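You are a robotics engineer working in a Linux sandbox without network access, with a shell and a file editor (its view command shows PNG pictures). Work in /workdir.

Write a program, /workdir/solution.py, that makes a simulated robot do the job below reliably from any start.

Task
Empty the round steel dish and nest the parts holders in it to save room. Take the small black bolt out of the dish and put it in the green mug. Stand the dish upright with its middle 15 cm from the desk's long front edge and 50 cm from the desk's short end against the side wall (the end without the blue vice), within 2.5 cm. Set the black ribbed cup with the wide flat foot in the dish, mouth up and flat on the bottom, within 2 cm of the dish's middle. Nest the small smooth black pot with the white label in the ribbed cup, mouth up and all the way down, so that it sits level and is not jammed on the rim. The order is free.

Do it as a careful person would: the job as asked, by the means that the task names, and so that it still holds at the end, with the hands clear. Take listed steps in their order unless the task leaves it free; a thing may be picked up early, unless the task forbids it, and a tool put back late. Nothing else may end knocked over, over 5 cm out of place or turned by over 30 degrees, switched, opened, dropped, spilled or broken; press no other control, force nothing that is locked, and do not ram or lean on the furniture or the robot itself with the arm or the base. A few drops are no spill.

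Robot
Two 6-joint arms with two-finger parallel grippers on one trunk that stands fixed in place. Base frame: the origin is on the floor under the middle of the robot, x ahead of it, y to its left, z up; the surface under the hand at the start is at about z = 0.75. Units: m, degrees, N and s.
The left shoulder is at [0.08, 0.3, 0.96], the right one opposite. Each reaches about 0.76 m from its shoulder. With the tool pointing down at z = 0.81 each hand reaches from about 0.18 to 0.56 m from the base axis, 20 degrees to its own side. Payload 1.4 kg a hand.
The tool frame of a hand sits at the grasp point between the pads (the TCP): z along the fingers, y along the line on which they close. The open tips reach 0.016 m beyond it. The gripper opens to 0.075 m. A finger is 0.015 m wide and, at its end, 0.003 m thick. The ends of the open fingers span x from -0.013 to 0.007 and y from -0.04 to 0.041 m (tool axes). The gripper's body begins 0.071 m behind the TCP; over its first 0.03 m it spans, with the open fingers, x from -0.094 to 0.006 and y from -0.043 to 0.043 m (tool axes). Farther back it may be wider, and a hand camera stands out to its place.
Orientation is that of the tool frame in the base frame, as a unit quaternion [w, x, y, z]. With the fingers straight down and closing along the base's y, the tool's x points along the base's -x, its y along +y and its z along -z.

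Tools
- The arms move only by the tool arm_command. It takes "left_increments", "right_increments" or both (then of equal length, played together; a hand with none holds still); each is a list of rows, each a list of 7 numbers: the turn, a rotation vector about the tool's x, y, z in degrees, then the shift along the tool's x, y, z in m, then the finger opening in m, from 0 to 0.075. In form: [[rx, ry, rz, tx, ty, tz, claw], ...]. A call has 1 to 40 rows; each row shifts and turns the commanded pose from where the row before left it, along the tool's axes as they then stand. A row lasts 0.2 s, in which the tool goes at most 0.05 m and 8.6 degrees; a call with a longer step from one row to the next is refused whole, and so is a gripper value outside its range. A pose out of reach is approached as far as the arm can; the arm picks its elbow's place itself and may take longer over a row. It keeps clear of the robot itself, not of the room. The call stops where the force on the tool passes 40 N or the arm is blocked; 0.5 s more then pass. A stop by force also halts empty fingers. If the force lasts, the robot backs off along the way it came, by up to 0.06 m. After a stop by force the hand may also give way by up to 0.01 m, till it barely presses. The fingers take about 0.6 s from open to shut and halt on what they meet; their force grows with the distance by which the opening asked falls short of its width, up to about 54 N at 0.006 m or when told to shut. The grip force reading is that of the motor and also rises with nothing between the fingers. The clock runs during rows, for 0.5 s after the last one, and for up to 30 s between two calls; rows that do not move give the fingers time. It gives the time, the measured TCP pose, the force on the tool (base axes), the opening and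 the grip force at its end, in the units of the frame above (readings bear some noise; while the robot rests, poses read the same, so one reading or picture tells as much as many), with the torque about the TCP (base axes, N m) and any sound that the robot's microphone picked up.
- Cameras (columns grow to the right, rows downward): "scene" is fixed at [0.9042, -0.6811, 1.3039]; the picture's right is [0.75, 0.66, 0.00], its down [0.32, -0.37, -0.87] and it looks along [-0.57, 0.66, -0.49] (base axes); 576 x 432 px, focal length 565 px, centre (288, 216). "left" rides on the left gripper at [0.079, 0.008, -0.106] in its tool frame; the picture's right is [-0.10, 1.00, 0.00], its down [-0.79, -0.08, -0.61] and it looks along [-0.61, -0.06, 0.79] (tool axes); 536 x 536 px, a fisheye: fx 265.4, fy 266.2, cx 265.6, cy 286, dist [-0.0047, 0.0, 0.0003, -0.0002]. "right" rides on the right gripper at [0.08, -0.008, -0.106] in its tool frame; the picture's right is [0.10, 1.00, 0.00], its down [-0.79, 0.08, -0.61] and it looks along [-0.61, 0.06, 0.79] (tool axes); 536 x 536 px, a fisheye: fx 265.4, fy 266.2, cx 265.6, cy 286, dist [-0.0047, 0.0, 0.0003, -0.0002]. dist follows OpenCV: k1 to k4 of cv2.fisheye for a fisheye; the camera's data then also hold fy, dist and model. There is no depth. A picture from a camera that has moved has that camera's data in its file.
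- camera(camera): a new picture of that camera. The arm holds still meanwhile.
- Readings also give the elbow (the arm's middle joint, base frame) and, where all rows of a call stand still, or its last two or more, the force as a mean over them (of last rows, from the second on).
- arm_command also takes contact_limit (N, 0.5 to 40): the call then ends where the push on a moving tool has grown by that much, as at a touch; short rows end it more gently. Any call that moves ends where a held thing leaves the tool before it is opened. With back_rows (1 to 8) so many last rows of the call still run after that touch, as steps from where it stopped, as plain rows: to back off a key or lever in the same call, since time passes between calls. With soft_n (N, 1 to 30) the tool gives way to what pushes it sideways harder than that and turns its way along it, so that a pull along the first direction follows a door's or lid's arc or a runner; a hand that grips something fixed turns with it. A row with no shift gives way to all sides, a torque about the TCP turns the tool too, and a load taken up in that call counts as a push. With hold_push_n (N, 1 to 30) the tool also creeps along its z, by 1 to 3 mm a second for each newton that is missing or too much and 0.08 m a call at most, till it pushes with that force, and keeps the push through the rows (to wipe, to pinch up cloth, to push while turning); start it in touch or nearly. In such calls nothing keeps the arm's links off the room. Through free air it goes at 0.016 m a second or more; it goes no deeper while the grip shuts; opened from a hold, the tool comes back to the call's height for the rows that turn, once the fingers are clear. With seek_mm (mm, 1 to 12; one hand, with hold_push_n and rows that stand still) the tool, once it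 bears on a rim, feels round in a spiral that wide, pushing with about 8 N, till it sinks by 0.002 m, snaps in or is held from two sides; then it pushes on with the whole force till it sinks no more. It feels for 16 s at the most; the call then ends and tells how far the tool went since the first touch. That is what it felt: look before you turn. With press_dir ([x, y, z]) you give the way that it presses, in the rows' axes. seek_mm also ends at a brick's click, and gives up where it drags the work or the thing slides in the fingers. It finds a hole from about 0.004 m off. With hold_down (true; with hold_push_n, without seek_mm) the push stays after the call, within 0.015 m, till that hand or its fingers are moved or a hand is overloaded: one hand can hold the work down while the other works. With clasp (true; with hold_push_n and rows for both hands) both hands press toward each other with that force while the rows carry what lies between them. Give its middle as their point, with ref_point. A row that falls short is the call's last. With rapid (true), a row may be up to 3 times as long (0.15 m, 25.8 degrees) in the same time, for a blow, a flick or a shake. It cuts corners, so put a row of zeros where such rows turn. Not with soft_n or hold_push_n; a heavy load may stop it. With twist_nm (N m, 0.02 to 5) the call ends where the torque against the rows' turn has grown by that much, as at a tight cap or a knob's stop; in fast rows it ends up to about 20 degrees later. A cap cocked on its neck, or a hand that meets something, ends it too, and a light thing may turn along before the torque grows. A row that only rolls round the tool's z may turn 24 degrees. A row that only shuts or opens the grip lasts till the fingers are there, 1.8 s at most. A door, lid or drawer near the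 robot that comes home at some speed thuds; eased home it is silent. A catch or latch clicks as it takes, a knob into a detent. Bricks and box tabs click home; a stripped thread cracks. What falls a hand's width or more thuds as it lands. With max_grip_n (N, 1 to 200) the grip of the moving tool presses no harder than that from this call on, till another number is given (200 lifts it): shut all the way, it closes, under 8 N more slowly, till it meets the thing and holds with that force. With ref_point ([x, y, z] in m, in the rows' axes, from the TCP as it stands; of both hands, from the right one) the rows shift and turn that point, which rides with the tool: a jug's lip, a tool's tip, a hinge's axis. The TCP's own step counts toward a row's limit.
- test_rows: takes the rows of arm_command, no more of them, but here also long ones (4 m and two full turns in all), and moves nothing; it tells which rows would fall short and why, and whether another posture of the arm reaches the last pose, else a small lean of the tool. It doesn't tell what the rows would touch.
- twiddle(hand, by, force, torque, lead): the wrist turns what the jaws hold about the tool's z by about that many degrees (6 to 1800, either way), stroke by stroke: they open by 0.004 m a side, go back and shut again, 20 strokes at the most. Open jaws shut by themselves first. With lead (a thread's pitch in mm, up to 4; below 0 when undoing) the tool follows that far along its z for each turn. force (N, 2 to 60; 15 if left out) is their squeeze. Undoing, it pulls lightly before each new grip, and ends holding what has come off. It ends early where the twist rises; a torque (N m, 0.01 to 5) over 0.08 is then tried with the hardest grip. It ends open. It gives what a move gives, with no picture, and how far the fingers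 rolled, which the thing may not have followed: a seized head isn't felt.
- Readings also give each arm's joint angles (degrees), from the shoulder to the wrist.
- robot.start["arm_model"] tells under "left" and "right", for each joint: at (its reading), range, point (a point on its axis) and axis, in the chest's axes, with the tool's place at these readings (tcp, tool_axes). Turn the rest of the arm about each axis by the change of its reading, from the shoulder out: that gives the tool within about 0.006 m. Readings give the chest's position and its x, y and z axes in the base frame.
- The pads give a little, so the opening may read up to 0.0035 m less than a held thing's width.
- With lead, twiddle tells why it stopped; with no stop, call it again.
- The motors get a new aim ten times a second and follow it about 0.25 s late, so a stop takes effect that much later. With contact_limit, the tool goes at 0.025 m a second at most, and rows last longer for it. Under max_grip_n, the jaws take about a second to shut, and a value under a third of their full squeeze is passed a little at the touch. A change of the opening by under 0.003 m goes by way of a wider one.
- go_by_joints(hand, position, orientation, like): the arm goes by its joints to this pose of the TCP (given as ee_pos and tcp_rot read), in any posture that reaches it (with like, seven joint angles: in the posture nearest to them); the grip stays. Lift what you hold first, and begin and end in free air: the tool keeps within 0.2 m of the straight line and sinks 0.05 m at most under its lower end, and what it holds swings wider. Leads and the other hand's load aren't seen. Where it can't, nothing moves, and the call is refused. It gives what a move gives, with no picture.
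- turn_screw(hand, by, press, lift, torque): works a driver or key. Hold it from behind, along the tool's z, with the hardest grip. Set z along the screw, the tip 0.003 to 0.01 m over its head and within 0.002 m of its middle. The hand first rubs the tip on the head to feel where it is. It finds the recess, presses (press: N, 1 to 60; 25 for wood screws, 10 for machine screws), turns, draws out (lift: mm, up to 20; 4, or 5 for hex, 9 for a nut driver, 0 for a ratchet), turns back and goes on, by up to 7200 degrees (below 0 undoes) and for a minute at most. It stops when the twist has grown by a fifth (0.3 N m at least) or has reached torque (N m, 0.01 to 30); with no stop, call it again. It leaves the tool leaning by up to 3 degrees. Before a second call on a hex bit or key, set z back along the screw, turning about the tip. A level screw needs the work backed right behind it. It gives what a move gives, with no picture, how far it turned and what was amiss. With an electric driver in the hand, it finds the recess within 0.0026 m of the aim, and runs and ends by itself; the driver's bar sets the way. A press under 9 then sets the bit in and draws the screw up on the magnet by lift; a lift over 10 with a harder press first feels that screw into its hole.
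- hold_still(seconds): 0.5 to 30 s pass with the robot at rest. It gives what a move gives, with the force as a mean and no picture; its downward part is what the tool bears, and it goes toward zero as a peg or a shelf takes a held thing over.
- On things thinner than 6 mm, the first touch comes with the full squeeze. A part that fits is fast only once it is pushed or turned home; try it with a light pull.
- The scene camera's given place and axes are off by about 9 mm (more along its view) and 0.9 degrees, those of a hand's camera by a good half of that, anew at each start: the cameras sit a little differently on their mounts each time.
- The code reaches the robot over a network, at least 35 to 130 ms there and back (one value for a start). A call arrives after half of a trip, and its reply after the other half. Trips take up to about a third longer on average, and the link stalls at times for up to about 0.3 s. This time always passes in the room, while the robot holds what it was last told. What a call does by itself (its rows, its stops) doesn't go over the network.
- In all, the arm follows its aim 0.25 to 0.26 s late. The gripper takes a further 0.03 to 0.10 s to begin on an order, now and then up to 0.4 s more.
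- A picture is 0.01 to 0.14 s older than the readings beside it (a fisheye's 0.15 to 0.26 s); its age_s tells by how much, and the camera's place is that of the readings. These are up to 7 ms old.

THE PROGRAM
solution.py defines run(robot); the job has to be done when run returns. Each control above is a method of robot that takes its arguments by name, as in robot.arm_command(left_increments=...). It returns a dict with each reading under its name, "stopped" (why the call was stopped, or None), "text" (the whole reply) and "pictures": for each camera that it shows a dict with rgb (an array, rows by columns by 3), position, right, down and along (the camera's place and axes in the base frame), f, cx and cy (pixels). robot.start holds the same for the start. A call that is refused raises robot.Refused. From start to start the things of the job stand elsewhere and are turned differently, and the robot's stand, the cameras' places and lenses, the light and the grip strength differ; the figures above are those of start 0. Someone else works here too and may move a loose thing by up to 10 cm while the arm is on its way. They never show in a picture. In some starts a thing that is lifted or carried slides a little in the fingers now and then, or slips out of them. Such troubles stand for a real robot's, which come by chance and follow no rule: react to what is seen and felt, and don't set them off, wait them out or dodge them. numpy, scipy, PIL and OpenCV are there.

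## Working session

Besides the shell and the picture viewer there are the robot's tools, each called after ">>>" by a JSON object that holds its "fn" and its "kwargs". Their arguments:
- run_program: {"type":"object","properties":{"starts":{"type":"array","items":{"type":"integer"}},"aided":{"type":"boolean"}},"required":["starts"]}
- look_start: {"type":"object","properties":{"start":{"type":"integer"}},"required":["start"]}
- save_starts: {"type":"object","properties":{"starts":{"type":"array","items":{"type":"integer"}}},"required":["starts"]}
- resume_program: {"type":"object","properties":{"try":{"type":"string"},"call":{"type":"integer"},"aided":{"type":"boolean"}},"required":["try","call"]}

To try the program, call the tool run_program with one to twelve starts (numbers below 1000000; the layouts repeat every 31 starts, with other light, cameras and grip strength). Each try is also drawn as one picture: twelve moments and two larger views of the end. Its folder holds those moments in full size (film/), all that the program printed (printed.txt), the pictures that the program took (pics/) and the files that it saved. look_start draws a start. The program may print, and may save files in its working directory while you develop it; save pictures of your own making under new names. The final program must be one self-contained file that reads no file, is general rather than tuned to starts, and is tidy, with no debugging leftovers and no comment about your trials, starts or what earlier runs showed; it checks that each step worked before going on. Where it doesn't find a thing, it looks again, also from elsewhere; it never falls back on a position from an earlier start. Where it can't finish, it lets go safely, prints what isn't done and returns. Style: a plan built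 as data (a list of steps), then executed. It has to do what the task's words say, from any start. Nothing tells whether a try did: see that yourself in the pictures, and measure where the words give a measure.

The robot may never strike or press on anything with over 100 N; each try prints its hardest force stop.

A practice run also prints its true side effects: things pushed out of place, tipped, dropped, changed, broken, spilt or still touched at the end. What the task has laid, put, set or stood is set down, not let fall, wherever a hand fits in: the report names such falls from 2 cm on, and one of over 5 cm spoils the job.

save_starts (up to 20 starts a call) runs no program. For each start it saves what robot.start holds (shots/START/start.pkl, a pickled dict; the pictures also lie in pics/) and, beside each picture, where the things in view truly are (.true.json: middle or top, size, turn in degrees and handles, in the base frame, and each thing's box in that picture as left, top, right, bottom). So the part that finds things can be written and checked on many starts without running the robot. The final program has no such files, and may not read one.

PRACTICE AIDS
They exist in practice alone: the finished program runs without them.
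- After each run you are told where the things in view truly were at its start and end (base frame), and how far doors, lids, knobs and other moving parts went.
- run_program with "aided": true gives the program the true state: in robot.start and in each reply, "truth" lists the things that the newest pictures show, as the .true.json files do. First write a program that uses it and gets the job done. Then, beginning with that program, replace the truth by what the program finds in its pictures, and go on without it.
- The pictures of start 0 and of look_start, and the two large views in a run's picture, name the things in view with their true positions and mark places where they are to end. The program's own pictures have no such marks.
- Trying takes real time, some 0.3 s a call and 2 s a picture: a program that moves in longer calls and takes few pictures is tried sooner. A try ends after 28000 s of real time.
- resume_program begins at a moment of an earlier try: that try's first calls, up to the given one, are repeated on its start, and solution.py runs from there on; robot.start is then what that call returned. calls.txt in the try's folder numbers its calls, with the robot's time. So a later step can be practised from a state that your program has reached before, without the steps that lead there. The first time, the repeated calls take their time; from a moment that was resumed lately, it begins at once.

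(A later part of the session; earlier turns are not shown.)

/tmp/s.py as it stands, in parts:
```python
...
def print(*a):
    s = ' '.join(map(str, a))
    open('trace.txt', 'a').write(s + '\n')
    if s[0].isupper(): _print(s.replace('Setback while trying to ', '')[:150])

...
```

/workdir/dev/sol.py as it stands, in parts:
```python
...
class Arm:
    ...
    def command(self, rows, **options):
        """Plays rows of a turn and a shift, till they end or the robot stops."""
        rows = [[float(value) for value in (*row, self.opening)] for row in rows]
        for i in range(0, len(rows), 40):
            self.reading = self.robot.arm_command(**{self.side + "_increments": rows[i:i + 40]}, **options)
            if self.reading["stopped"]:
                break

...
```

>>> {"fn": "run_program", "kwargs": {"starts": [123,124,126,128,130,132,134,136,137,139,142,145]}}

```text
start 123: the program ran to its end; ended at 365 s after 292 calls; force stops 0; side effects: none; picture: runs/051_start123/film.png
truly, at the start (base frame, m): short five-millimetre bolt middle [0.51, -0.091, 0.767], turned -90.0 degrees; mug middle [0.423, -0.256, 0.797], turned -115.0 degrees; steel parts dish middle [0.51, -0.08, 0.771], turned -90.0 degrees; desk front strip top [0.495, -0.55, 0.75], turned -90.0 degrees; ribbed end cap middle [0.503, 0.322, 0.762], turned -176.0 degrees; small black pot middle [0.482, 0.232, 0.767], turned 124.0 degrees; medium eight-millimetre bolt middle [0.658, 0.223, 0.755], turned -80.0 degrees; cross screwdriver middle [0.665, -0.5, 0.765], turned -82.0 degrees; long eight-millimetre bolt middle [0.651, 0.513, 0.755], turned -100.0 degrees; short eight-millimetre bolt middle [0.716, 0.499, 0.755], turned -60.0 degrees; vented controller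 lid middle [0.709, -0.072, 0.784], turned -61.0 degrees; black controller box middle [0.716, -0.069, 0.766], turned -69.0 degrees; yellow bolt middle [0.665, -0.64, 0.768], turned -78.0 degrees; yellow nut middle [0.665, -0.64, 0.764], turned -78.0 degrees
truly, at the end (base frame, m): mug middle [0.423, -0.256, 0.797], turned -115.0 degrees; steel parts dish middle [0.519, 0.099, 0.771], turned -71.0 degrees; desk front strip top [0.495, -0.55, 0.75], turned -90.0 degrees; ribbed end cap middle [0.521, 0.097, 0.776], turned 142.0 degrees; small black pot middle [0.521, 0.097, 0.785], turned 91.0 degrees
truly, parts that move: controller power button slides from 0 (shut) to 2 (open) mm: -0 at the start, -0 to -0 on the way, -0 at the end
Setback while trying to nest the pot in the cup: the pot is not where it was
All done.

start 124: the program ran to its end; ended at 299 s after 271 calls; force stops 0; side effects: none; picture: runs/051_start124/film.png
truly, at the start (base frame, m): short five-millimetre bolt middle [0.51, -0.091, 0.767], turned -90.0 degrees; mug middle [0.502, -0.349, 0.797], turned -79.0 degrees; steel parts dish middle [0.51, -0.08, 0.771], turned -90.0 degrees; desk front strip top [0.495, -0.55, 0.75], turned -90.0 degrees; ribbed end cap middle [0.563, 0.26, 0.762], turned 111.0 degrees; small black pot middle [0.405, 0.206, 0.767], turned -80.0 degrees; medium eight-millimetre bolt middle [0.658, 0.223, 0.755], turned -80.0 degrees; cross screwdriver middle [0.665, -0.5, 0.765], turned -82.0 degrees; long eight-millimetre bolt middle [0.651, 0.513, 0.755], turned -100.0 degrees; short eight-millimetre bolt middle [0.716, 0.499, 0.755], turned -60.0 degrees; vented controller lid middle [0.709, -0.072, 0.784], turned -61.0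 degrees; black controller box middle [0.716, -0.069, 0.766], turned -69.0 degrees; yellow bolt middle [0.665, -0.64, 0.768], turned -78.0 degrees; yellow nut middle [0.665, -0.64, 0.764], turned -78.0 degrees
truly, at the end (base frame, m): mug middle [0.502, -0.348, 0.797], turned -79.0 degrees; steel parts dish middle [0.521, 0.099, 0.771], turned -72.0 degrees; desk front strip top [0.495, -0.55, 0.75], turned -90.0 degrees; ribbed end cap middle [0.52, 0.095, 0.776], turned 90.0 degrees; small black pot middle [0.52, 0.095, 0.785], turned -90.0 degrees
truly, parts that move: controller power button slides from 0 (shut) to 2 (open) mm: -0 at the start, -0 to -0 on the way, -0 at the end
All done.

start 126: the program ran to its end; ended at 393 s after 312 calls; force stops 0; side effects: none; picture: runs/051_start126/film.png
truly, at the start (base frame, m): short five-millimetre bolt middle [0.51, -0.091, 0.767], turned -90.0 degrees; mug middle [0.533, -0.375, 0.797], turned 139.0 degrees; steel parts dish middle [0.51, -0.08, 0.771], turned -90.0 degrees; desk front strip top [0.495, -0.55, 0.75], turned -90.0 degrees; ribbed end cap middle [0.596, 0.266, 0.762], turned -5.0 degrees; small black pot middle [0.452, 0.251, 0.767], turned 91.0 degrees; medium eight-millimetre bolt middle [0.658, 0.223, 0.755], turned -80.0 degrees; cross screwdriver middle [0.665, -0.5, 0.765], turned -82.0 degrees; long eight-millimetre bolt middle [0.651, 0.513, 0.755], turned -100.0 degrees; short eight-millimetre bolt middle [0.716, 0.499, 0.755], turned -60.0 degrees; vented controller lid middle [0.709, -0.072, 0.784], turned -61.0 degrees; black controller box middle [0.716, -0.069, 0.766], turned -69.0 degrees; yellow bolt middle [0.665, -0.64, 0.768], turned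 -78.0 degrees; yellow nut middle [0.665, -0.64, 0.764], turned -78.0 degrees
truly, at the end (base frame, m): mug middle [0.533, -0.375, 0.797], turned 140.0 degrees; steel parts dish middle [0.517, 0.101, 0.771], turned -71.0 degrees; desk front strip top [0.495, -0.55, 0.75], turned -90.0 degrees; ribbed end cap middle [0.522, 0.097, 0.776], turned -19.0 degrees; small black pot middle [0.522, 0.097, 0.785], turned 109.0 degrees
truly, parts that move: controller power button slides from 0 (shut) to 2 (open) mm: -0 at the start, -0 to -0 on the way, -0 at the end
Setback while trying to nest the pot in the cup: the pot is not where it was
All done.

start 128: the program ran to its end; ended at 340 s after 293 calls; force stops 0; side effects: none; picture: runs/051_start128/film.png
truly, at the start (base frame, m): short five-millimetre bolt middle [0.261, -0.39, 0.767], turned -135.0 degrees; mug middle [0.038, -0.511, 0.797], turned 95.0 degrees; steel parts dish middle [0.269, -0.382, 0.771], turned -135.0 degrees; desk front strip top [-0.074, -0.704, 0.75], turned -135.0 degrees; ribbed end cap middle [0.651, -0.089, 0.762], turned 102.0 degrees; small black pot middle [0.535, -0.028, 0.767], turned 178.0 degrees; controller power button middle [0.416, -0.472, 0.768], slid to -0.0 (shut 0.0, open 0.002); medium eight-millimetre bolt middle [0.587, -0.273, 0.755], turned -125.0 degrees; vented controller lid middle [0.415, -0.517, 0.784], turned -106.0 degrees; black controller box middle [0.422, -0.52, 0.766], turned -114.0 degrees; long six-millimetre bolt middle [0.607, -0.448, 0.754], turned 65.0 degrees; black controller box cord middle [0.668, -0.417, 0.764]; short six-millimetre bolt middle [0.63, -0.486, 0.754], turned 15.0 degrees; six-millimetre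 nut middle [0.668, -0.477, 0.752], turned -118.0 degrees; controller plug middle [0.826, -0.402, 0.88], turned -135.0 degrees
truly, at the end (base frame, m): mug middle [0.038, -0.512, 0.797], turned 95.0 degrees; steel parts dish middle [0.407, -0.259, 0.771], turned -100.0 degrees; desk front strip top [-0.074, -0.704, 0.75], turned -135.0 degrees; ribbed end cap middle [0.408, -0.26, 0.776], turned 81.0 degrees; small black pot middle [0.408, -0.26, 0.785], turned 159.0 degrees; vented controller lid middle [0.415, -0.517, 0.784], turned -106.0 degrees; black controller box middle [0.422, -0.52, 0.766], turned -114.0 degrees; medium eight-millimetre bolt middle [0.587, -0.273, 0.755], turned -125.0 degrees; long six-millimetre bolt middle [0.607, -0.448, 0.754], turned 65.0 degrees; short six-millimetre bolt middle [0.63, -0.486, 0.754], turned 15.0 degrees
truly, parts that move: controller power button slides from 0 (shut) to 2 (open) mm: -0 at the start, -0 to -0 on the way, -0 at the end
Setback while trying to survey the desk: the cup was not seen
Setback while trying to set the ribbed cup in the dish: the cup is not where it was
All done.

start 130: the program ran to its end; ended at 391 s after 329 calls; force stops 1, the hardest at 40 N; side effects: none; picture: runs/051_start130/film.png
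truly, at the start (base frame, m): short five-millimetre bolt middle [0.46, -0.141, 0.767], turned -90.0 degrees; mug middle [0.505, -0.314, 0.797], turned -20.0 degrees; steel parts dish middle [0.46, -0.13, 0.771], turned -90.0 degrees; desk front strip top [0.445, -0.6, 0.75], turned -90.0 degrees; ribbed end cap middle [0.378, 0.26, 0.762], turned 174.0 degrees; small black pot middle [0.498, 0.237, 0.767], turned 117.0 degrees; medium eight-millimetre bolt middle [0.608, 0.173, 0.755], turned -80.0 degrees; long eight-millimetre bolt middle [0.601, 0.463, 0.755], turned -100.0 degrees; vented controller lid middle [0.659, -0.122, 0.784], turned -61.0 degrees; short eight-millimetre bolt middle [0.666, 0.449, 0.755], turned -60.0 degrees; cross screwdriver middle [0.615, -0.55, 0.765], turned -82.0 degrees; black controller box middle [0.666, -0.119, 0.766], turned -69.0 degrees; chalk stub middle [0.719, 0.488, 0.755], turned -66.0 degrees; chalk stick middle [0.751, 0.478, 0.755], turned -80.0 degrees; black controller box cord middle [0.767, 0.128, 0.764]; long six-millimetre bolt middle [0.745, 0.063, 0.754], turned 110.0 degrees
truly, at the end (base frame, m): mug middle [0.505, -0.314, 0.797], turned -20.0 degrees; steel parts dish middle [0.472, 0.049, 0.771], turned -68.0 degrees; desk front strip top [0.445, -0.6, 0.75], turned -90.0 degrees; ribbed end cap middle [0.472, 0.052, 0.776], turned 147.0 degrees; small black pot middle [0.472, 0.052, 0.785], turned 96.0 degrees; long eight-millimetre bolt middle [0.601, 0.463, 0.755], turned -100.0 degrees; medium eight-millimetre bolt middle [0.608, 0.173, 0.755], turned -80.0 degrees
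truly, parts that move: controller power button slides from 0 (shut) to 2 (open) mm: -0 at the start, -0 to -0 on the way, -0 at the end
Setback while trying to put the bolt in the mug: the right arm was stopped: stopped in row 1 (right hand): the force on the tool passed its limit at 40 N (the readings are from after the stop); the commanded pose is now the measured one
All done.

start 132: the program ran to its end; ended at 460 s after 329 calls; force stops 0; side effects: none; picture: runs/051_start132/film.png
truly, at the start (base frame, m): short five-millimetre bolt middle [0.46, -0.091, 0.767], turned -90.0 degrees; mug middle [0.529, -0.273, 0.797], turned -141.0 degrees; steel parts dish middle [0.46, -0.08, 0.771], turned -90.0 degrees; desk front strip top [0.445, -0.55, 0.75], turned -90.0 degrees; ribbed end cap middle [0.403, 0.249, 0.762], turned 113.0 degrees; small black pot middle [0.366, 0.35, 0.767], turned -58.0 degrees; cross screwdriver middle [0.615, -0.5, 0.765], turned -82.0 degrees; vented controller lid middle [0.659, -0.072, 0.784], turned -61.0 degrees; black controller box middle [0.666, -0.069, 0.766], turned -69.0 degrees; yellow bolt middle [0.615, -0.64, 0.768], turned -78.0 degrees; yellow nut middle [0.615, -0.64, 0.764], turned -78.0 degrees
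truly, at the end (base frame, m): mug middle [0.529, -0.273, 0.797], turned -141.0 degrees; steel parts dish middle [0.471, 0.109, 0.771], turned -72.0 degrees; desk front strip top [0.445, -0.55, 0.75], turned -90.0 degrees; ribbed end cap middle [0.476, 0.101, 0.776], turned 93.0 degrees; small black pot middle [0.476, 0.101, 0.785], turned -87.0 degrees; medium eight-millimetre bolt middle [0.608, 0.223, 0.755], turned -80.0 degrees; cross screwdriver middle [0.615, -0.5, 0.765], turned -82.0 degrees; long eight-millimetre bolt middle [0.601, 0.513, 0.755], turned -100.0 degrees
truly, parts that move: controller power button slides from 0 (shut) to 2 (open) mm: -0 at the start, -0 to -0 on the way, -0 at the end
All done.

start 134: the program ran to its end; ended at 326 s after 277 calls; force stops 0; side effects: none; picture: runs/051_start134/film.png
truly, at the start (base frame, m): short five-millimetre bolt middle [0.261, -0.46, 0.767], turned -135.0 degrees; mug middle [0.099, -0.53, 0.797], turned -49.0 degrees; steel parts dish middle [0.269, -0.453, 0.771], turned -135.0 degrees; ribbed end cap middle [0.584, -0.223, 0.762], turned 114.0 degrees; small black pot middle [0.486, -0.135, 0.767], turned -71.0 degrees; vented controller lid middle [0.415, -0.588, 0.784], turned -106.0 degrees; black controller box middle [0.422, -0.59, 0.766], turned -114.0 degrees; cross screwdriver middle [0.081, -0.859, 0.765], turned -127.0 degrees; medium spanner middle [0.113, -0.99, 0.754], turned -73.0 degrees; long six-millimetre bolt middle [0.607, -0.518, 0.754], turned 65.0 degrees
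truly, at the end (base frame, m): mug middle [0.099, -0.529, 0.797], turned -48.0 degrees; steel parts dish middle [0.401, -0.335, 0.771], turned -106.0 degrees; ribbed end cap middle [0.399, -0.337, 0.776], turned 105.0 degrees; small black pot middle [0.399, -0.337, 0.785], turned -101.0 degrees; vented controller lid middle [0.415, -0.588, 0.784], turned -106.0 degrees; black controller box middle [0.422, -0.59, 0.766], turned -114.0 degrees; medium eight-millimetre bolt middle [0.587, -0.343, 0.755], turned -125.0 degrees; long six-millimetre bolt middle [0.607, -0.518, 0.754], turned 65.0 degrees
truly, parts that move: controller power button slides from 0 (shut) to 2 (open) mm: -0 at the start, -0 to -0 on the way, -0 at the end
Setback while trying to set the ribbed cup in the dish: the cup is not where it was
All done.

start 136: the program ran to its end; ended at 351 s after 291 calls; force stops 0; side effects: none; picture: runs/051_start136/film.png
truly, at the start (base frame, m): short five-millimetre bolt middle [0.51, -0.091, 0.767], turned -90.0 degrees; mug middle [0.542, -0.41, 0.797], turned -129.0 degrees; steel parts dish middle [0.51, -0.08, 0.771], turned -90.0 degrees; desk front strip top [0.495, -0.55, 0.75], turned -90.0 degrees; ribbed end cap middle [0.5, 0.225, 0.762], turned 6.0 degrees; small black pot middle [0.451, 0.322, 0.767], turned -148.0 degrees; medium eight-millimetre bolt middle [0.658, 0.223, 0.755], turned -80.0 degrees; cross screwdriver middle [0.665, -0.5, 0.765], turned -82.0 degrees; long eight-millimetre bolt middle [0.651, 0.513, 0.755], turned -100.0 degrees; short eight-millimetre bolt middle [0.716, 0.499, 0.755], turned -60.0 degrees; vented controller lid middle [0.709, -0.072, 0.784], turned -61.0 degrees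; black controller box middle [0.716, -0.069, 0.766], turned -69.0 degrees; yellow bolt middle [0.665, -0.64, 0.768], turned -78.0 degrees; yellow nut middle [0.665, -0.64, 0.764], turned -78.0 degrees
truly, at the end (base frame, m): mug middle [0.542, -0.41, 0.797], turned -129.0 degrees; steel parts dish middle [0.523, 0.099, 0.771], turned -74.0 degrees; desk front strip top [0.495, -0.55, 0.75], turned -90.0 degrees; ribbed end cap middle [0.527, 0.099, 0.776], turned 15.0 degrees; small black pot middle [0.526, 0.099, 0.785], turned -165.0 degrees
truly, parts that move: controller power button slides from 0 (shut) to 2 (open) mm: -0 at the start, -0 to -0 on the way, -0 at the end
All done.

start 137: the program ran to its end; ended at 495 s after 373 calls; force stops 0; side effects: none; picture: runs/051_start137/film.png
truly, at the start (base frame, m): short five-millimetre bolt middle [0.51, -0.091, 0.767], turned -90.0 degrees; mug middle [0.457, -0.239, 0.797], turned -78.0 degrees; steel parts dish middle [0.51, -0.08, 0.771], turned -90.0 degrees; desk front strip top [0.495, -0.55, 0.75], turned -90.0 degrees; ribbed end cap middle [0.557, 0.397, 0.762], turned 68.0 degrees; small black pot middle [0.449, 0.271, 0.767], turned -156.0 degrees; medium eight-millimetre bolt middle [0.658, 0.223, 0.755], turned -80.0 degrees; cross screwdriver middle [0.665, -0.5, 0.765], turned -82.0 degrees; long eight-millimetre bolt middle [0.651, 0.513, 0.755], turned -100.0 degrees; vented controller lid middle [0.709, -0.072, 0.784], turned -61.0 degrees; short eight-millimetre bolt middle [0.716, 0.499, 0.755], turned -60.0 degrees; black controller box middle [0.716, -0.069, 0.766], turned -69.0 degrees
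truly, at the end (base frame, m): mug middle [0.457, -0.238, 0.797], turned -78.0 degrees; steel parts dish middle [0.519, 0.099, 0.771], turned -72.0 degrees; desk front strip top [0.495, -0.55, 0.75], turned -90.0 degrees; ribbed end cap middle [0.516, 0.101, 0.776], turned 29.0 degrees; small black pot middle [0.516, 0.101, 0.785], turned -176.0 degrees
truly, parts that move: controller power button slides from 0 (shut) to 2 (open) mm: -0 at the start, -0 to -0 on the way, -0 at the end
All done.

start 139: the program ran to its end; ended at 298 s after 266 calls; force stops 0; side effects: none; picture: runs/051_start139/film.png
truly, at the start (base frame, m): short five-millimetre bolt middle [0.56, -0.141, 0.767], turned -90.0 degrees; mug middle [0.486, -0.286, 0.797], turned -177.0 degrees; steel parts dish middle [0.56, -0.13, 0.771], turned -90.0 degrees; desk front strip top [0.545, -0.6, 0.75], turned -90.0 degrees; ribbed end cap middle [0.57, 0.341, 0.762], turned 116.0 degrees; small black pot middle [0.554, 0.191, 0.767], turned -61.0 degrees; medium eight-millimetre bolt middle [0.708, 0.173, 0.755], turned -80.0 degrees; long eight-millimetre bolt middle [0.701, 0.463, 0.755], turned -100.0 degrees; vented controller lid middle [0.759, -0.122, 0.784], turned -61.0 degrees; cross screwdriver middle [0.715, -0.55, 0.765], turned -82.0 degrees; short eight-millimetre bolt middle [0.766, 0.449, 0.755], turned -60.0 degrees; black controller box middle [0.766, -0.119, 0.766], turned -69.0 degrees
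truly, at the end (base frame, m): mug middle [0.486, -0.286, 0.797], turned -177.0 degrees; steel parts dish middle [0.575, 0.05, 0.771], turned -71.0 degrees; desk front strip top [0.545, -0.6, 0.75], turned -90.0 degrees; ribbed end cap middle [0.579, 0.048, 0.776], turned 83.0 degrees; small black pot middle [0.579, 0.048, 0.785], turned -71.0 degrees
truly, parts that move: controller power button slides from 0 (shut) to 2 (open) mm: -0 at the start, -0 to -0 on the way, -0 at the end
All done.

start 142: the program ran to its end; ended at 317 s after 271 calls; force stops 0; side effects: none; picture: runs/051_start142/film.png
truly, at the start (base frame, m): short five-millimetre bolt middle [0.56, -0.091, 0.767], turned -90.0 degrees; mug middle [0.508, -0.38, 0.797], turned 177.0 degrees; steel parts dish middle [0.56, -0.08, 0.771], turned -90.0 degrees; desk front strip top [0.545, -0.55, 0.75], turned -90.0 degrees; ribbed end cap middle [0.565, 0.335, 0.762], turned 57.0 degrees; small black pot middle [0.45, 0.335, 0.767], turned 17.0 degrees; medium eight-millimetre bolt middle [0.708, 0.223, 0.755], turned -80.0 degrees; cross screwdriver middle [0.715, -0.5, 0.765], turned -82.0 degrees; long eight-millimetre bolt middle [0.701, 0.513, 0.755], turned -100.0 degrees; vented controller lid middle [0.759, -0.072, 0.784], turned -61.0 degrees; short eight-millimetre bolt middle [0.766, 0.499, 0.755], turned -60.0 degrees; black controller box middle [0.766, -0.069, 0.766], turned -69.0 degrees
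truly, at the end (base frame, m): mug middle [0.508, -0.38, 0.797], turned 177.0 degrees; steel parts dish middle [0.576, 0.101, 0.771], turned -75.0 degrees; desk front strip top [0.545, -0.55, 0.75], turned -90.0 degrees; ribbed end cap middle [0.578, 0.101, 0.776], turned 38.0 degrees; small black pot middle [0.578, 0.101, 0.785], turned -14.0 degrees
truly, parts that move: controller power button slides from 0 (shut) to 2 (open) mm: -0 at the start, -0 to -0 on the way, -0 at the end
All done.

start 145: the program ran to its end; ended at 299 s after 269 calls; force stops 0; side effects: none; picture: runs/051_start145/film.png
truly, at the start (base frame, m): short five-millimetre bolt middle [0.51, -0.141, 0.767], turned -90.0 degrees; mug middle [0.486, -0.264, 0.797], turned -6.0 degrees; steel parts dish middle [0.51, -0.13, 0.771], turned -90.0 degrees; desk front strip top [0.495, -0.6, 0.75], turned -90.0 degrees; ribbed end cap middle [0.6, 0.338, 0.762], turned -79.0 degrees; small black pot middle [0.418, 0.191, 0.767], turned -68.0 degrees; medium eight-millimetre bolt middle [0.658, 0.173, 0.755], turned -80.0 degrees; long eight-millimetre bolt middle [0.651, 0.463, 0.755], turned -100.0 degrees; short eight-millimetre bolt middle [0.716, 0.449, 0.755], turned -60.0 degrees; vented controller lid middle [0.709, -0.122, 0.784], turned -61.0 degrees; cross screwdriver middle [0.665, -0.55, 0.765], turned -82.0 degrees; black controller box middle [0.716, -0.119, 0.766], turned -69.0 degrees; chalk stub middle [0.769, 0.488, 0.755], turned -66.0 degrees
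truly, at the end (base frame, m): mug middle [0.483, -0.265, 0.797], turned -8.0 degrees; steel parts dish middle [0.517, 0.055, 0.771], turned -67.0 degrees; desk front strip top [0.495, -0.6, 0.75], turned -90.0 degrees; ribbed end cap middle [0.518, 0.058, 0.776], turned -103.0 degrees; small black pot middle [0.518, 0.058, 0.785], turned -77.0 degrees
truly, parts that move: controller power button slides from 0 (shut) to 2 (open) mm: -0 at the start, -0 to -0 on the way, -0 at the end
All done.
```

```bash
cd /workdir && python3 dev/mugs.py /tmp/mugs051.png $(ls -d runs/051_start*) && python3 - <<'EOF'
import glob,os,cv2,numpy as np
m=cv2.imread('/tmp/mugs051.png'); cv2.imwrite('/tmp/mugs051.png',cv2.resize(m,None,fx=.7,fy=.7,interpolation=cv2.INTER_AREA))
fs=sorted(glob.glob('/workdir/runs/051_start130/pics/*.png'))[10:16]
ims=[]
for f in fs:
    im=cv2.resize(cv2.imread(f)[:400,68:468],(240,240),interpolation=cv2.INTER_AREA); cv2.putText(im,os.path.basename(f)[:-4],(3,16),0,.5,(0,0,255),1); ims.append(im)
cv2.imwrite('/tmp/m130.png',np.hstack(ims))
EOF
sed -n 44,78p runs/051_start130/calls.txt | sed 's/arm_command/a/' | tr '\n' ';'
```

```text
44 66.2 s a;45 67.0 s a;46 68.3 s hold_still;47 68.4 s camera;48 70.1 s a;49 70.9 s a;50 71.7 s a;51 72.5 s a;52 73.3 s a;53 74.1 s a;54 75.0 s a;55 75.8 s a;56 77.0 s a;57 77.8 s a;58 78.7 s a;59 79.5 s a;60 80.7 s a;61 81.5 s a;62 82.4 s a;63 83.1 s a;64 83.9 s a;65 84.7 s a;66 85.5 s a;67 86.3 s a;68 87.1 s a;69 87.9 s a;70 91.5 s a;71 92.3 s a;72 93.9 s a;73 97.0 s a;74 98.2 s hold_still;75 98.3 s camera;76 100.4 s a;77 101.7 s hold_still;78 101.8 s camera;
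```

View /tmp/mugs051.png

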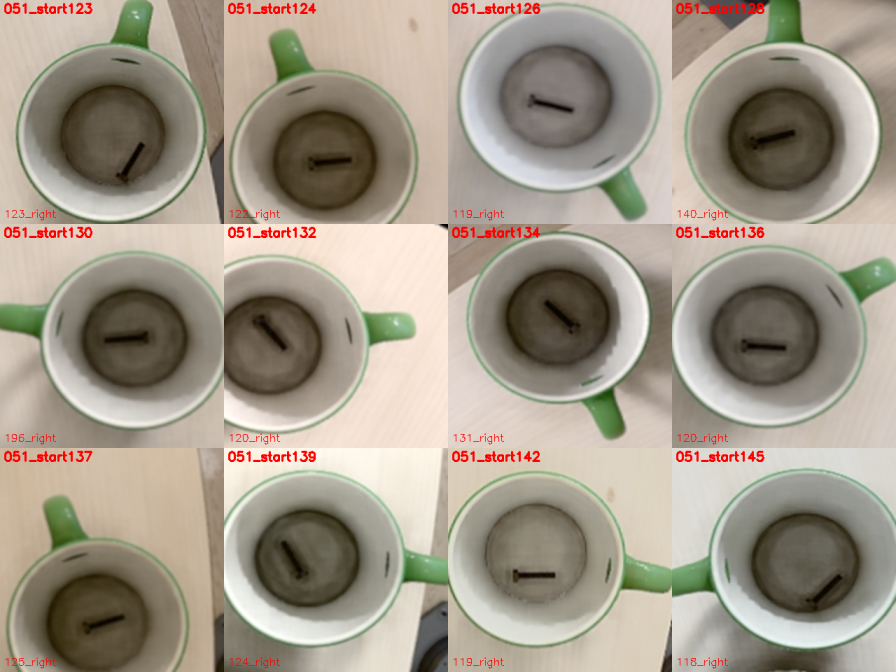

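View /tmp/m130.png

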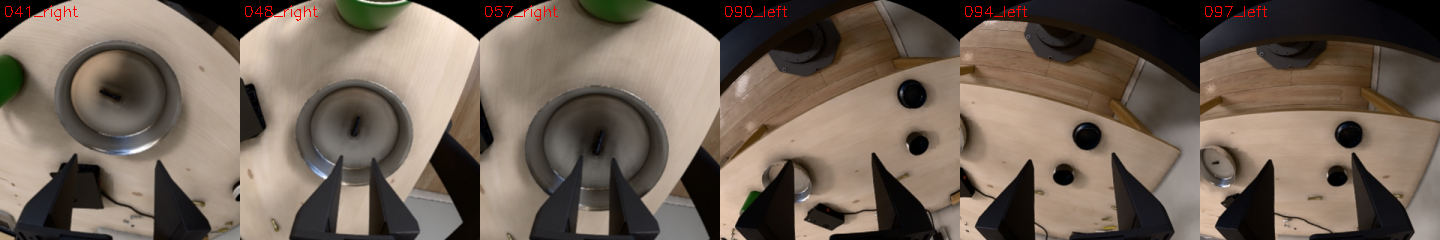

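```bash
cd /workdir && cat > solution.py <<'EOF'
import numpy as np
def run(robot):
    r = robot.start
    print(np.round(r['right_ee_pos'], 4), round(r['right_width'], 4), r['right_wrist_force'], r['stopped'], [(t['name'][:5], t['centre'], t['tilt']) for t in r.get('truth', []) if t['name'][:10] in ('short five', 'steel part')])
EOF
```

```text
(no output)
```

>>> {"fn": "resume_program", "kwargs": {"try": "051_start130", "call": 59, "aided": true}}

```text
start 130: the program ran to its end; ended at 79 s after 0 calls; force stops 0; side effects: dish is still touched; picture: runs/052_start130/film.png
truly, at the start (base frame, m): short five-millimetre bolt middle [0.46, -0.141, 0.767], turned -90.0 degrees; mug middle [0.505, -0.314, 0.797], turned -20.0 degrees; steel parts dish middle [0.46, -0.13, 0.771], turned -90.0 degrees; desk front strip top [0.445, -0.6, 0.75], turned -90.0 degrees; ribbed end cap middle [0.378, 0.26, 0.762], turned 174.0 degrees; small black pot middle [0.498, 0.237, 0.767], turned 117.0 degrees; medium eight-millimetre bolt middle [0.608, 0.173, 0.755], turned -80.0 degrees; long eight-millimetre bolt middle [0.601, 0.463, 0.755], turned -100.0 degrees; vented controller lid middle [0.659, -0.122, 0.784], turned -61.0 degrees; short eight-millimetre bolt middle [0.666, 0.449, 0.755], turned -60.0 degrees; cross screwdriver middle [0.615, -0.55, 0.765], turned -82.0 degrees; black controller box middle [0.666, -0.119, 0.766], turned -69.0 degrees; chalk stub middle [0.719, 0.488, 0.755], turned -66.0 degrees; chalk stick middle [0.751, 0.478, 0.755], turned -80.0 degrees; black controller box cord middle [0.767, 0.128, 0.764]; long six-millimetre bolt middle [0.745, 0.063, 0.754], turned 110.0 degrees
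truly, at the end (base frame, m): short five-millimetre bolt middle [0.46, -0.141, 0.767], turned -90.0 degrees; mug middle [0.505, -0.314, 0.797], turned -20.0 degrees; steel parts dish middle [0.46, -0.13, 0.771], turned -90.0 degrees; ribbed end cap middle [0.378, 0.26, 0.762], turned 174.0 degrees; small black pot middle [0.498, 0.237, 0.767], turned 117.0 degrees; vented controller lid middle [0.659, -0.122, 0.784], turned -61.0 degrees; black controller box middle [0.666, -0.119, 0.766], turned -69.0 degrees; medium eight-millimetre bolt middle [0.608, 0.173, 0.755], turned -80.0 degrees; long six-millimetre bolt middle [0.745, 0.063, 0.754], turned 110.0 degrees; short six-millimetre bolt middle [0.789, 0.052, 0.754], turned 60.0 degrees; black controller box cord middle [0.767, 0.128, 0.764]; six-millimetre nut middle [0.81, 0.085, 0.752], turned -73.0 degrees; long eight-millimetre bolt middle [0.601, 0.463, 0.755], turned -100.0 degrees; cross screwdriver middle [0.615, -0.55, 0.765], turned -82.0 degrees
[ 0.4644 -0.1323  0.7819] 0.0122 [-0.3, 0.1, 6.2] None [('short', [0.46, -0.141, 0.767], 3), ('steel', [0.46, -0.13, 0.771], 0)]
```

>>> {"fn": "resume_program", "kwargs": {"try": "051_start130", "call": 60, "aided": true}}

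```text
start 130: the program ran to its end; ended at 81 s after 0 calls; force stops 0; side effects: spare bolt is still touched; picture: runs/053_start130/film.png
truly, at the start (base frame, m): short five-millimetre bolt middle [0.46, -0.141, 0.767], turned -90.0 degrees; mug middle [0.505, -0.314, 0.797], turned -20.0 degrees; steel parts dish middle [0.46, -0.13, 0.771], turned -90.0 degrees; desk front strip top [0.445, -0.6, 0.75], turned -90.0 degrees; ribbed end cap middle [0.378, 0.26, 0.762], turned 174.0 degrees; small black pot middle [0.498, 0.237, 0.767], turned 117.0 degrees; medium eight-millimetre bolt middle [0.608, 0.173, 0.755], turned -80.0 degrees; long eight-millimetre bolt middle [0.601, 0.463, 0.755], turned -100.0 degrees; vented controller lid middle [0.659, -0.122, 0.784], turned -61.0 degrees; short eight-millimetre bolt middle [0.666, 0.449, 0.755], turned -60.0 degrees; cross screwdriver middle [0.615, -0.55, 0.765], turned -82.0 degrees; black controller box middle [0.666, -0.119, 0.766], turned -69.0 degrees; chalk stub middle [0.719, 0.488, 0.755], turned -66.0 degrees; chalk stick middle [0.751, 0.478, 0.755], turned -80.0 degrees; black controller box cord middle [0.767, 0.128, 0.764]; long six-millimetre bolt middle [0.745, 0.063, 0.754], turned 110.0 degrees
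truly, at the end (base frame, m): short five-millimetre bolt middle [0.46, -0.141, 0.768], turned -85.0 degrees; mug middle [0.505, -0.314, 0.797], turned -20.0 degrees; steel parts dish middle [0.46, -0.13, 0.771], turned -90.0 degrees; desk front strip top [0.445, -0.6, 0.75], turned -90.0 degrees; ribbed end cap middle [0.378, 0.26, 0.762], turned 174.0 degrees; small black pot middle [0.498, 0.237, 0.767], turned 117.0 degrees; vented controller lid middle [0.659, -0.122, 0.784], turned -61.0 degrees; black controller box middle [0.666, -0.119, 0.766], turned -69.0 degrees; medium eight-millimetre bolt middle [0.608, 0.173, 0.755], turned -80.0 degrees; long six-millimetre bolt middle [0.745, 0.063, 0.754], turned 110.0 degrees; short six-millimetre bolt middle [0.789, 0.052, 0.754], turned 60.0 degrees; black controller box cord middle [0.767, 0.128, 0.764]; six-millimetre nut middle [0.81, 0.085, 0.752], turned -73.0 degrees; long eight-millimetre bolt middle [0.601, 0.463, 0.755], turned -100.0 degrees; cross screwdriver middle [0.615, -0.55, 0.765], turned -82.0 degrees
[ 0.464  -0.1322  0.7821] 0.0072 [-3.2, -0.4, 5.6] None [('short', [0.46, -0.141, 0.768], 2), ('steel', [0.46, -0.13, 0.771], 0)]
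```

```bash
cd /workdir && cp dev/good_051.py solution.py && md5sum solution.py runs/051_start145/solution.py
```

```text
1a0d2a76c10cf9f0f1b705606e9e1e4f  solution.py
1a0d2a76c10cf9f0f1b705606e9e1e4f  runs/051_start145/solution.py
```

```bash
cd /workdir && cp runs/053_start130/solution.py solution.py
```

```text
(no output)
```

>>> {"fn": "resume_program", "kwargs": {"try": "051_start130", "call": 61, "aided": true}}

```text
start 130: the program ran to its end; ended at 82 s after 0 calls; force stops 0; side effects: spare bolt is still touched; picture: runs/054_start130/film.png
truly, at the start (base frame, m): short five-millimetre bolt middle [0.46, -0.141, 0.767], turned -90.0 degrees; mug middle [0.505, -0.314, 0.797], turned -20.0 degrees; steel parts dish middle [0.46, -0.13, 0.771], turned -90.0 degrees; desk front strip top [0.445, -0.6, 0.75], turned -90.0 degrees; ribbed end cap middle [0.378, 0.26, 0.762], turned 174.0 degrees; small black pot middle [0.498, 0.237, 0.767], turned 117.0 degrees; medium eight-millimetre bolt middle [0.608, 0.173, 0.755], turned -80.0 degrees; long eight-millimetre bolt middle [0.601, 0.463, 0.755], turned -100.0 degrees; vented controller lid middle [0.659, -0.122, 0.784], turned -61.0 degrees; short eight-millimetre bolt middle [0.666, 0.449, 0.755], turned -60.0 degrees; cross screwdriver middle [0.615, -0.55, 0.765], turned -82.0 degrees; black controller box middle [0.666, -0.119, 0.766], turned -69.0 degrees; chalk stub middle [0.719, 0.488, 0.755], turned -66.0 degrees; chalk stick middle [0.751, 0.478, 0.755], turned -80.0 degrees; black controller box cord middle [0.767, 0.128, 0.764]; long six-millimetre bolt middle [0.745, 0.063, 0.754], turned 110.0 degrees
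truly, at the end (base frame, m): short five-millimetre bolt middle [0.46, -0.141, 0.768], turned -85.0 degrees; mug middle [0.505, -0.314, 0.797], turned -20.0 degrees; steel parts dish middle [0.46, -0.13, 0.771], turned -90.0 degrees; desk front strip top [0.445, -0.6, 0.75], turned -90.0 degrees; ribbed end cap middle [0.378, 0.26, 0.762], turned 174.0 degrees; small black pot middle [0.498, 0.237, 0.767], turned 117.0 degrees; vented controller lid middle [0.659, -0.122, 0.784], turned -61.0 degrees; black controller box middle [0.666, -0.119, 0.766], turned -69.0 degrees; medium eight-millimetre bolt middle [0.608, 0.173, 0.755], turned -80.0 degrees; long six-millimetre bolt middle [0.745, 0.063, 0.754], turned 110.0 degrees; short six-millimetre bolt middle [0.789, 0.052, 0.754], turned 60.0 degrees; black controller box cord middle [0.767, 0.128, 0.764]; six-millimetre nut middle [0.81, 0.085, 0.752], turned -73.0 degrees; long eight-millimetre bolt middle [0.601, 0.463, 0.755], turned -100.0 degrees; cross screwdriver middle [0.615, -0.55, 0.765], turned -82.0 degrees
[ 0.464  -0.1327  0.7824] 0.007 [-2.2, -0.7, 2.7] None [('short', [0.46, -0.141, 0.768], 2), ('steel', [0.46, -0.13, 0.771], 0)]
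```

```bash
cd /workdir && cp dev/good_051.py solution.py && md5sum solution.py runs/051_start145/solution.py
```

```text
1a0d2a76c10cf9f0f1b705606e9e1e4f  solution.py
1a0d2a76c10cf9f0f1b705606e9e1e4f  runs/051_start145/solution.py
```

```bash
cd /workdir; md5sum solution.py dev/sol.py dev/good_051.py; wc -l solution.py; ls runs | tail -8; ls runs/051; ls runs/051/* | head -40
```

```text
1a0d2a76c10cf9f0f1b705606e9e1e4f  solution.py
1a0d2a76c10cf9f0f1b705606e9e1e4f  dev/sol.py
1a0d2a76c10cf9f0f1b705606e9e1e4f  dev/good_051.py
1493 solution.py
051_start136
051_start137
051_start139
051_start142
051_start145
052_start130
053_start130
054_start130ls: cannot access 'runs/051': No such file or directory
ls: cannot access 'runs/051/*': No such file or directory
```

```bash
cd /workdir; grep -n -i -E "open\(|pickle|truth|imwrite|np\.save|np\.load|trial|start [0-9]|TODO|debug" solution.py | head; grep -n -E "^def |^class |^    def " solution.py
```

```text
39:class Setback(Exception):
43:class Moved(Setback):
47:def turn(vector):
51:def unit(v):
55:def heading(degrees):
60:def bearing(v):
64:def wrap(degrees):
68:def apart(a, b):
72:def axes_of(stance):
77:def stance_of(axes):
82:def picture_axes(picture):
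86:def box_corners(xs, ys, zs):
90:def finger_sections(opening, side):
95:def hand_points(opening):
106:class Arm:
109:    def __init__(self, robot, side):
128:    def read_pose(self):
132:    def wrist_axes(self, tcp, axes):
137:    def true_axes(self, tcp, axes, direction=1):
140:    def pose(self):
146:    def tip(self):
150:    def stance(self):
154:    def width(self):
158:    def holds(self):
162:    def load_foot(self):
166:    def load_points(self):
170:    def strain(self, tips, axes):
189:    def command(self, rows, **options):
197:    def check(self):
203:    def go(self, path, step=0.04, sense=0):
220:    def rock(self, degrees, times):
227:    def wait(self, seconds):
230:    def settle(self, tip, stance, within=0.005):
236:    def creep(self, tip, stance, step=0.01, way=UP, press=0.016, ease=1.0):
259:    def touch_down(self, tip, stance, ease=1.0):
264:    def grip(self, opening, rows=2):
268:    def snap(self):
308:def merit(fit):
312:def sample(image, uv):
318:def fisheye(picture, rays):
327:def circle(radius, z=0.0, count=24):
331:def hull_of(name):
339:def radius_of(name):
343:def square(reach, cell):
349:class View:
352:    def __init__(self, shot):
372:    def project(self, points):
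375:    def hide(self, points):
380:    def hide_round(self, name, foot):
384:    def ring_peaks(self, name, around, reach, count=6):
402:    def ring_points(self, rings, foot, axes):
429:    def fit_round(self, name, foot, axes=np.eye(3), height_doubt=0.008):
452:    def fit_askew(self, name, foot):
463:    def shows_seated(self, foot):
473:    def slide(self, point, z):
477:    def best_fit(self, name, top, support):
483:    def close_to(self, name):
487:    def find_round(self, name, around, reach, support, rivals=()):
503:    def is_true(self, fit):
508:    def overlap(self, one, other):
513:    def shows_green(self, foot):
519:    def handle_votes(self, foot):
528:    def find_bolt(self, around, reach, last_seen=None):
557:def edges_near(layers, uv, normal, layer, signs, reach):
569:def calibrate_mount(arm, shots):
575:    def pixels(place):
591:def straight_lines(view):
605:def calibrate_wrist(arm, shots):
613:    def misses(x):
626:def common_turn(sightings):
640:def rise_across(view, layer, points):
651:def trust(view, point):
656:def consensus(estimates, what):
666:def front_edge(views, inward, along, feet):
680:def wall_ends(views, inward, along, feet, front):
698:class Bench:
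701:    def __init__(self):
712:    def spot(self):
716:    def read_survey(self, shots):
756:    def read_end(self, views, backers):
766:    def likely_end(self):
771:    def meet_halfway(self):
782:    def sightings(self, view, names, anywhere=False):
803:    def find_bolt(self, view, near):
816:    def locate(self, views):
824:    def note(self, name, foot, beyond=0.0):
833:    def within(self, point, name, radius):
836:    def holder_at(self, name, point):
840:    def holder_of(self, name):
843:    def contents(self, name):
847:    def floor(self, name):
850:    def support(self, name, point):
855:    def gap(self, points, but=()):
870:    def clutter_gap(self, points):
874:    def free_places(self, name):
885:    def in_the_way(self):
889:    def pose_cost(self, arm, tips, stances, opening, but, rise):
905:    def route(self, arm, tip, stance):
934:def stance_grid(yaws, leans, cants):
939:def grip_offset(name, stance):
949:def way_out(name, stance):
954:def dip_offset(stance):
959:def grip_cost(bench, arm, name, foot, stances):
964:def pick_cost(bench, arm, name, stances):
973:def best_dip(bench, arm):
981:def direct_move(bench, arms, name, target):
1005:def move_aside(bench, arms, name, onward=None):
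1023:def best_view(bench, arms, point, heights, slants):
1046:class Job:
1047:    def __init__(self, robot):
1060:    def travel(self, arm, tip, stance):
1070:    def visit(self, arm, station):
1074:    def park(self, arm):
1082:    def draw_back(self):
1086:    def look_round(self):
1096:    def look(self, arm, *wanted):
1117:    def sight(self, arm, *names):
1135:    def gauge(self, arm, view):
1148:    def approach(self, arm, name, offset, stance, heights):
1160:    def take(self, arm, name, stance):
1186:    def lift(self, arm, height, stance):
1195:    def release(self, arm):
1207:    def aim_into(self, arm, holder, stance):
1212:    def set_down(self, arm, holder, target, stance):
1231:    def nest(self, arm, stance):
1247:    def seat(self, arm, stance):
1273:    def confirm(self, arm, name, holders):
1284:    def drop_in_mug(self, arm, stance):
1302:    def lose_bolt(self, hint):
1306:    def play(self, name, move):
1319:    def free_hands(self, but=None):
1327:    def survey(self):
1333:    def surveyed(self):
1336:    def find_end(self):
1350:    def end_found(self):
1353:    def find_bolt(self):
1375:    def bolt_found(self):
1378:    def clear_spot(self):
1383:    def spot_clear(self):
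1386:    def target(self, name):
1389:    def bring(self, name):
1399:    def placed(self, name):
1406:    def inspect(self):
1412:    def is_inspected(self):
1415:    def recover(self):
1426:    def let_go(self):
1461:def steps_done(job):
1469:def attempt(job, what, action, *arguments):
1479:def run(robot):
```

```bash
cd /workdir; ls runs/051_start130 runs/054_start130; sed -n 52,75p runs/051_start130/calls.txt | cut -c1-260; echo; cat runs/051_start130/printed.txt | head -30; sed -n 186,266p solution.py
```

```text
runs/051_start130:
calls.txt
film
film.png
pics
printed.txt
solution.py

runs/054_start130:
calls.txt
film
film.png
printed.txt
solution.py
52 73.3 s arm_command
53 74.1 s arm_command
54 75.0 s arm_command
55 75.8 s arm_command
56 77.0 s arm_command
57 77.8 s arm_command
58 78.7 s arm_command
59 79.5 s arm_command
60 80.7 s arm_command
61 81.5 s arm_command
62 82.4 s arm_command
63 83.1 s arm_command
64 83.9 s arm_command
65 84.7 s arm_command
66 85.5 s arm_command
67 86.3 s arm_command
68 87.1 s arm_command
69 87.9 s arm_command
70 91.5 s arm_command
71 92.3 s arm_command
72 93.9 s arm_command
73 97.0 s arm_command
74 98.2 s hold_still
75 98.3 s camera

Setback while trying to put the bolt in the mug: the right arm was stopped: stopped in row 1 (right hand): the force on the tool passed its limit at 40 N (the readings are from after the stop); the commanded pose is now the measured one
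All done.
                 (abs(roll) - 90) / 22, (abs(bearing(wrist)) - 110) / 25]
        return np.maximum(np.max(terms, 0), 0)

    def command(self, rows, **options):
        """Plays rows of a turn and a shift, till they end or the robot stops."""
        rows = [[float(value) for value in (*row, self.opening)] for row in rows]
        for i in range(0, len(rows), 40):
            self.reading = self.robot.arm_command(**{self.side + "_increments": rows[i:i + 40]}, **options)
            if self.reading["stopped"]:
                break

    def check(self):
        if self.reading["stopped"]:
            raise Setback(f"the {self.side} arm was stopped: {self.reading['stopped']}")
        if self.load and not self.holds:
            raise Setback(f"the {self.load.name} has slipped out of the fingers")

    def go(self, path, step=0.04, sense=0):
        """Goes through (tip, stance) waypoints."""
        tcp, axes = self.read_pose()
        rows = []
        for tip, stance in path:
            goal_axes = axes_of(stance)
            goal = tip - goal_axes @ TIP
            spin = Rotation.from_matrix(axes.T @ self.true_axes(goal, goal_axes, -1)).as_rotvec()
            count = int(max(np.linalg.norm(goal - tcp) / step, np.degrees(np.linalg.norm(spin)) / 8)) + 1
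            for _ in range(count):
                rows.append([*np.degrees(spin) / count, *(goal - tcp) @ axes / count])
                axes = axes @ turn(spin / count)
            tcp = goal
        self.sense = sense
        self.command(rows)
        self.check()

    def rock(self, degrees, times):
        """Rocks the load on its foot, toward each finger in turn."""
        swing = heading(self.stance[0]) @ self.pose()[1] * degrees / 2
        rows = [[*sign * swing, 0, 0, 0] for sign in (1, 1, -1, -1, -1, -1, 1, 1) * times]
        self.command(rows, ref_point=(self.load.foot + TIP).tolist())
        self.check()

    def wait(self, seconds):
        self.reading = self.robot.hold_still(seconds=seconds)

    def settle(self, tip, stance, within=0.005):
        """Goes straight to a pose and takes up what the soft joints leave short."""
        for _ in range(3):
            if np.linalg.norm(self.tip - tip) > within:
                self.go([(tip, stance)], 0.02)

    def creep(self, tip, stance, step=0.01, way=UP, press=0.016, ease=1.0):
        """Goes up or down a line to a pose in short steps, each of which steers back onto the line.

        False if the hand comes to bear on something first. That shows in its command running ahead of it
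        by more than `press`, or in the force that goes with that; the hand then takes back the share `ease` of its push.
        """
        sign = np.sign(tip[2] - self.tip[2])
        lag, slack = np.zeros(6), 0 if sign == self.sense else BACKLASH
        while (left := sign * (tip[2] - self.tip[2])) > 0.001:
            asked = min(step, left + 0.001)
            goal = tip - sign * (left - asked) * way
            self.go([(goal, stance)], sense=sign)
            lag += np.r_[goal - self.tip, wrap(stance - self.stance)]
            if sign * (goal[2] - self.tip[2]) < 0.3 * asked:
                lag, slack = np.zeros(6), 0
            lead, push = sign * lag[2] - slack, -sign * self.reading[self.side + "_wrist_force"][2] / SPRING
            if max(lead, push) > press:
                if "out of reach" not in self.reading["text"]:
                    back = [*0.6 * lag[:2], sign * ease * max(lead - 0.003, push - 0.005)]
                    self.go([(self.tip - back, self.stance - lag[3:])], sense=sign)
                return False
        return True

    def touch_down(self, tip, stance, ease=1.0):
        """Goes down until it bears on something, which is expected at this pose; False if it has met nothing."""
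        near = tip + UP * min(0.014, self.tip[2] - tip[2])
        return not (self.creep(near, stance) and self.creep(tip - UP * 0.015, stance, 0.005, press=0.011, ease=ease))

    def grip(self, opening, rows=2):
        self.opening = opening
        self.command(np.zeros((rows, 6)))
```

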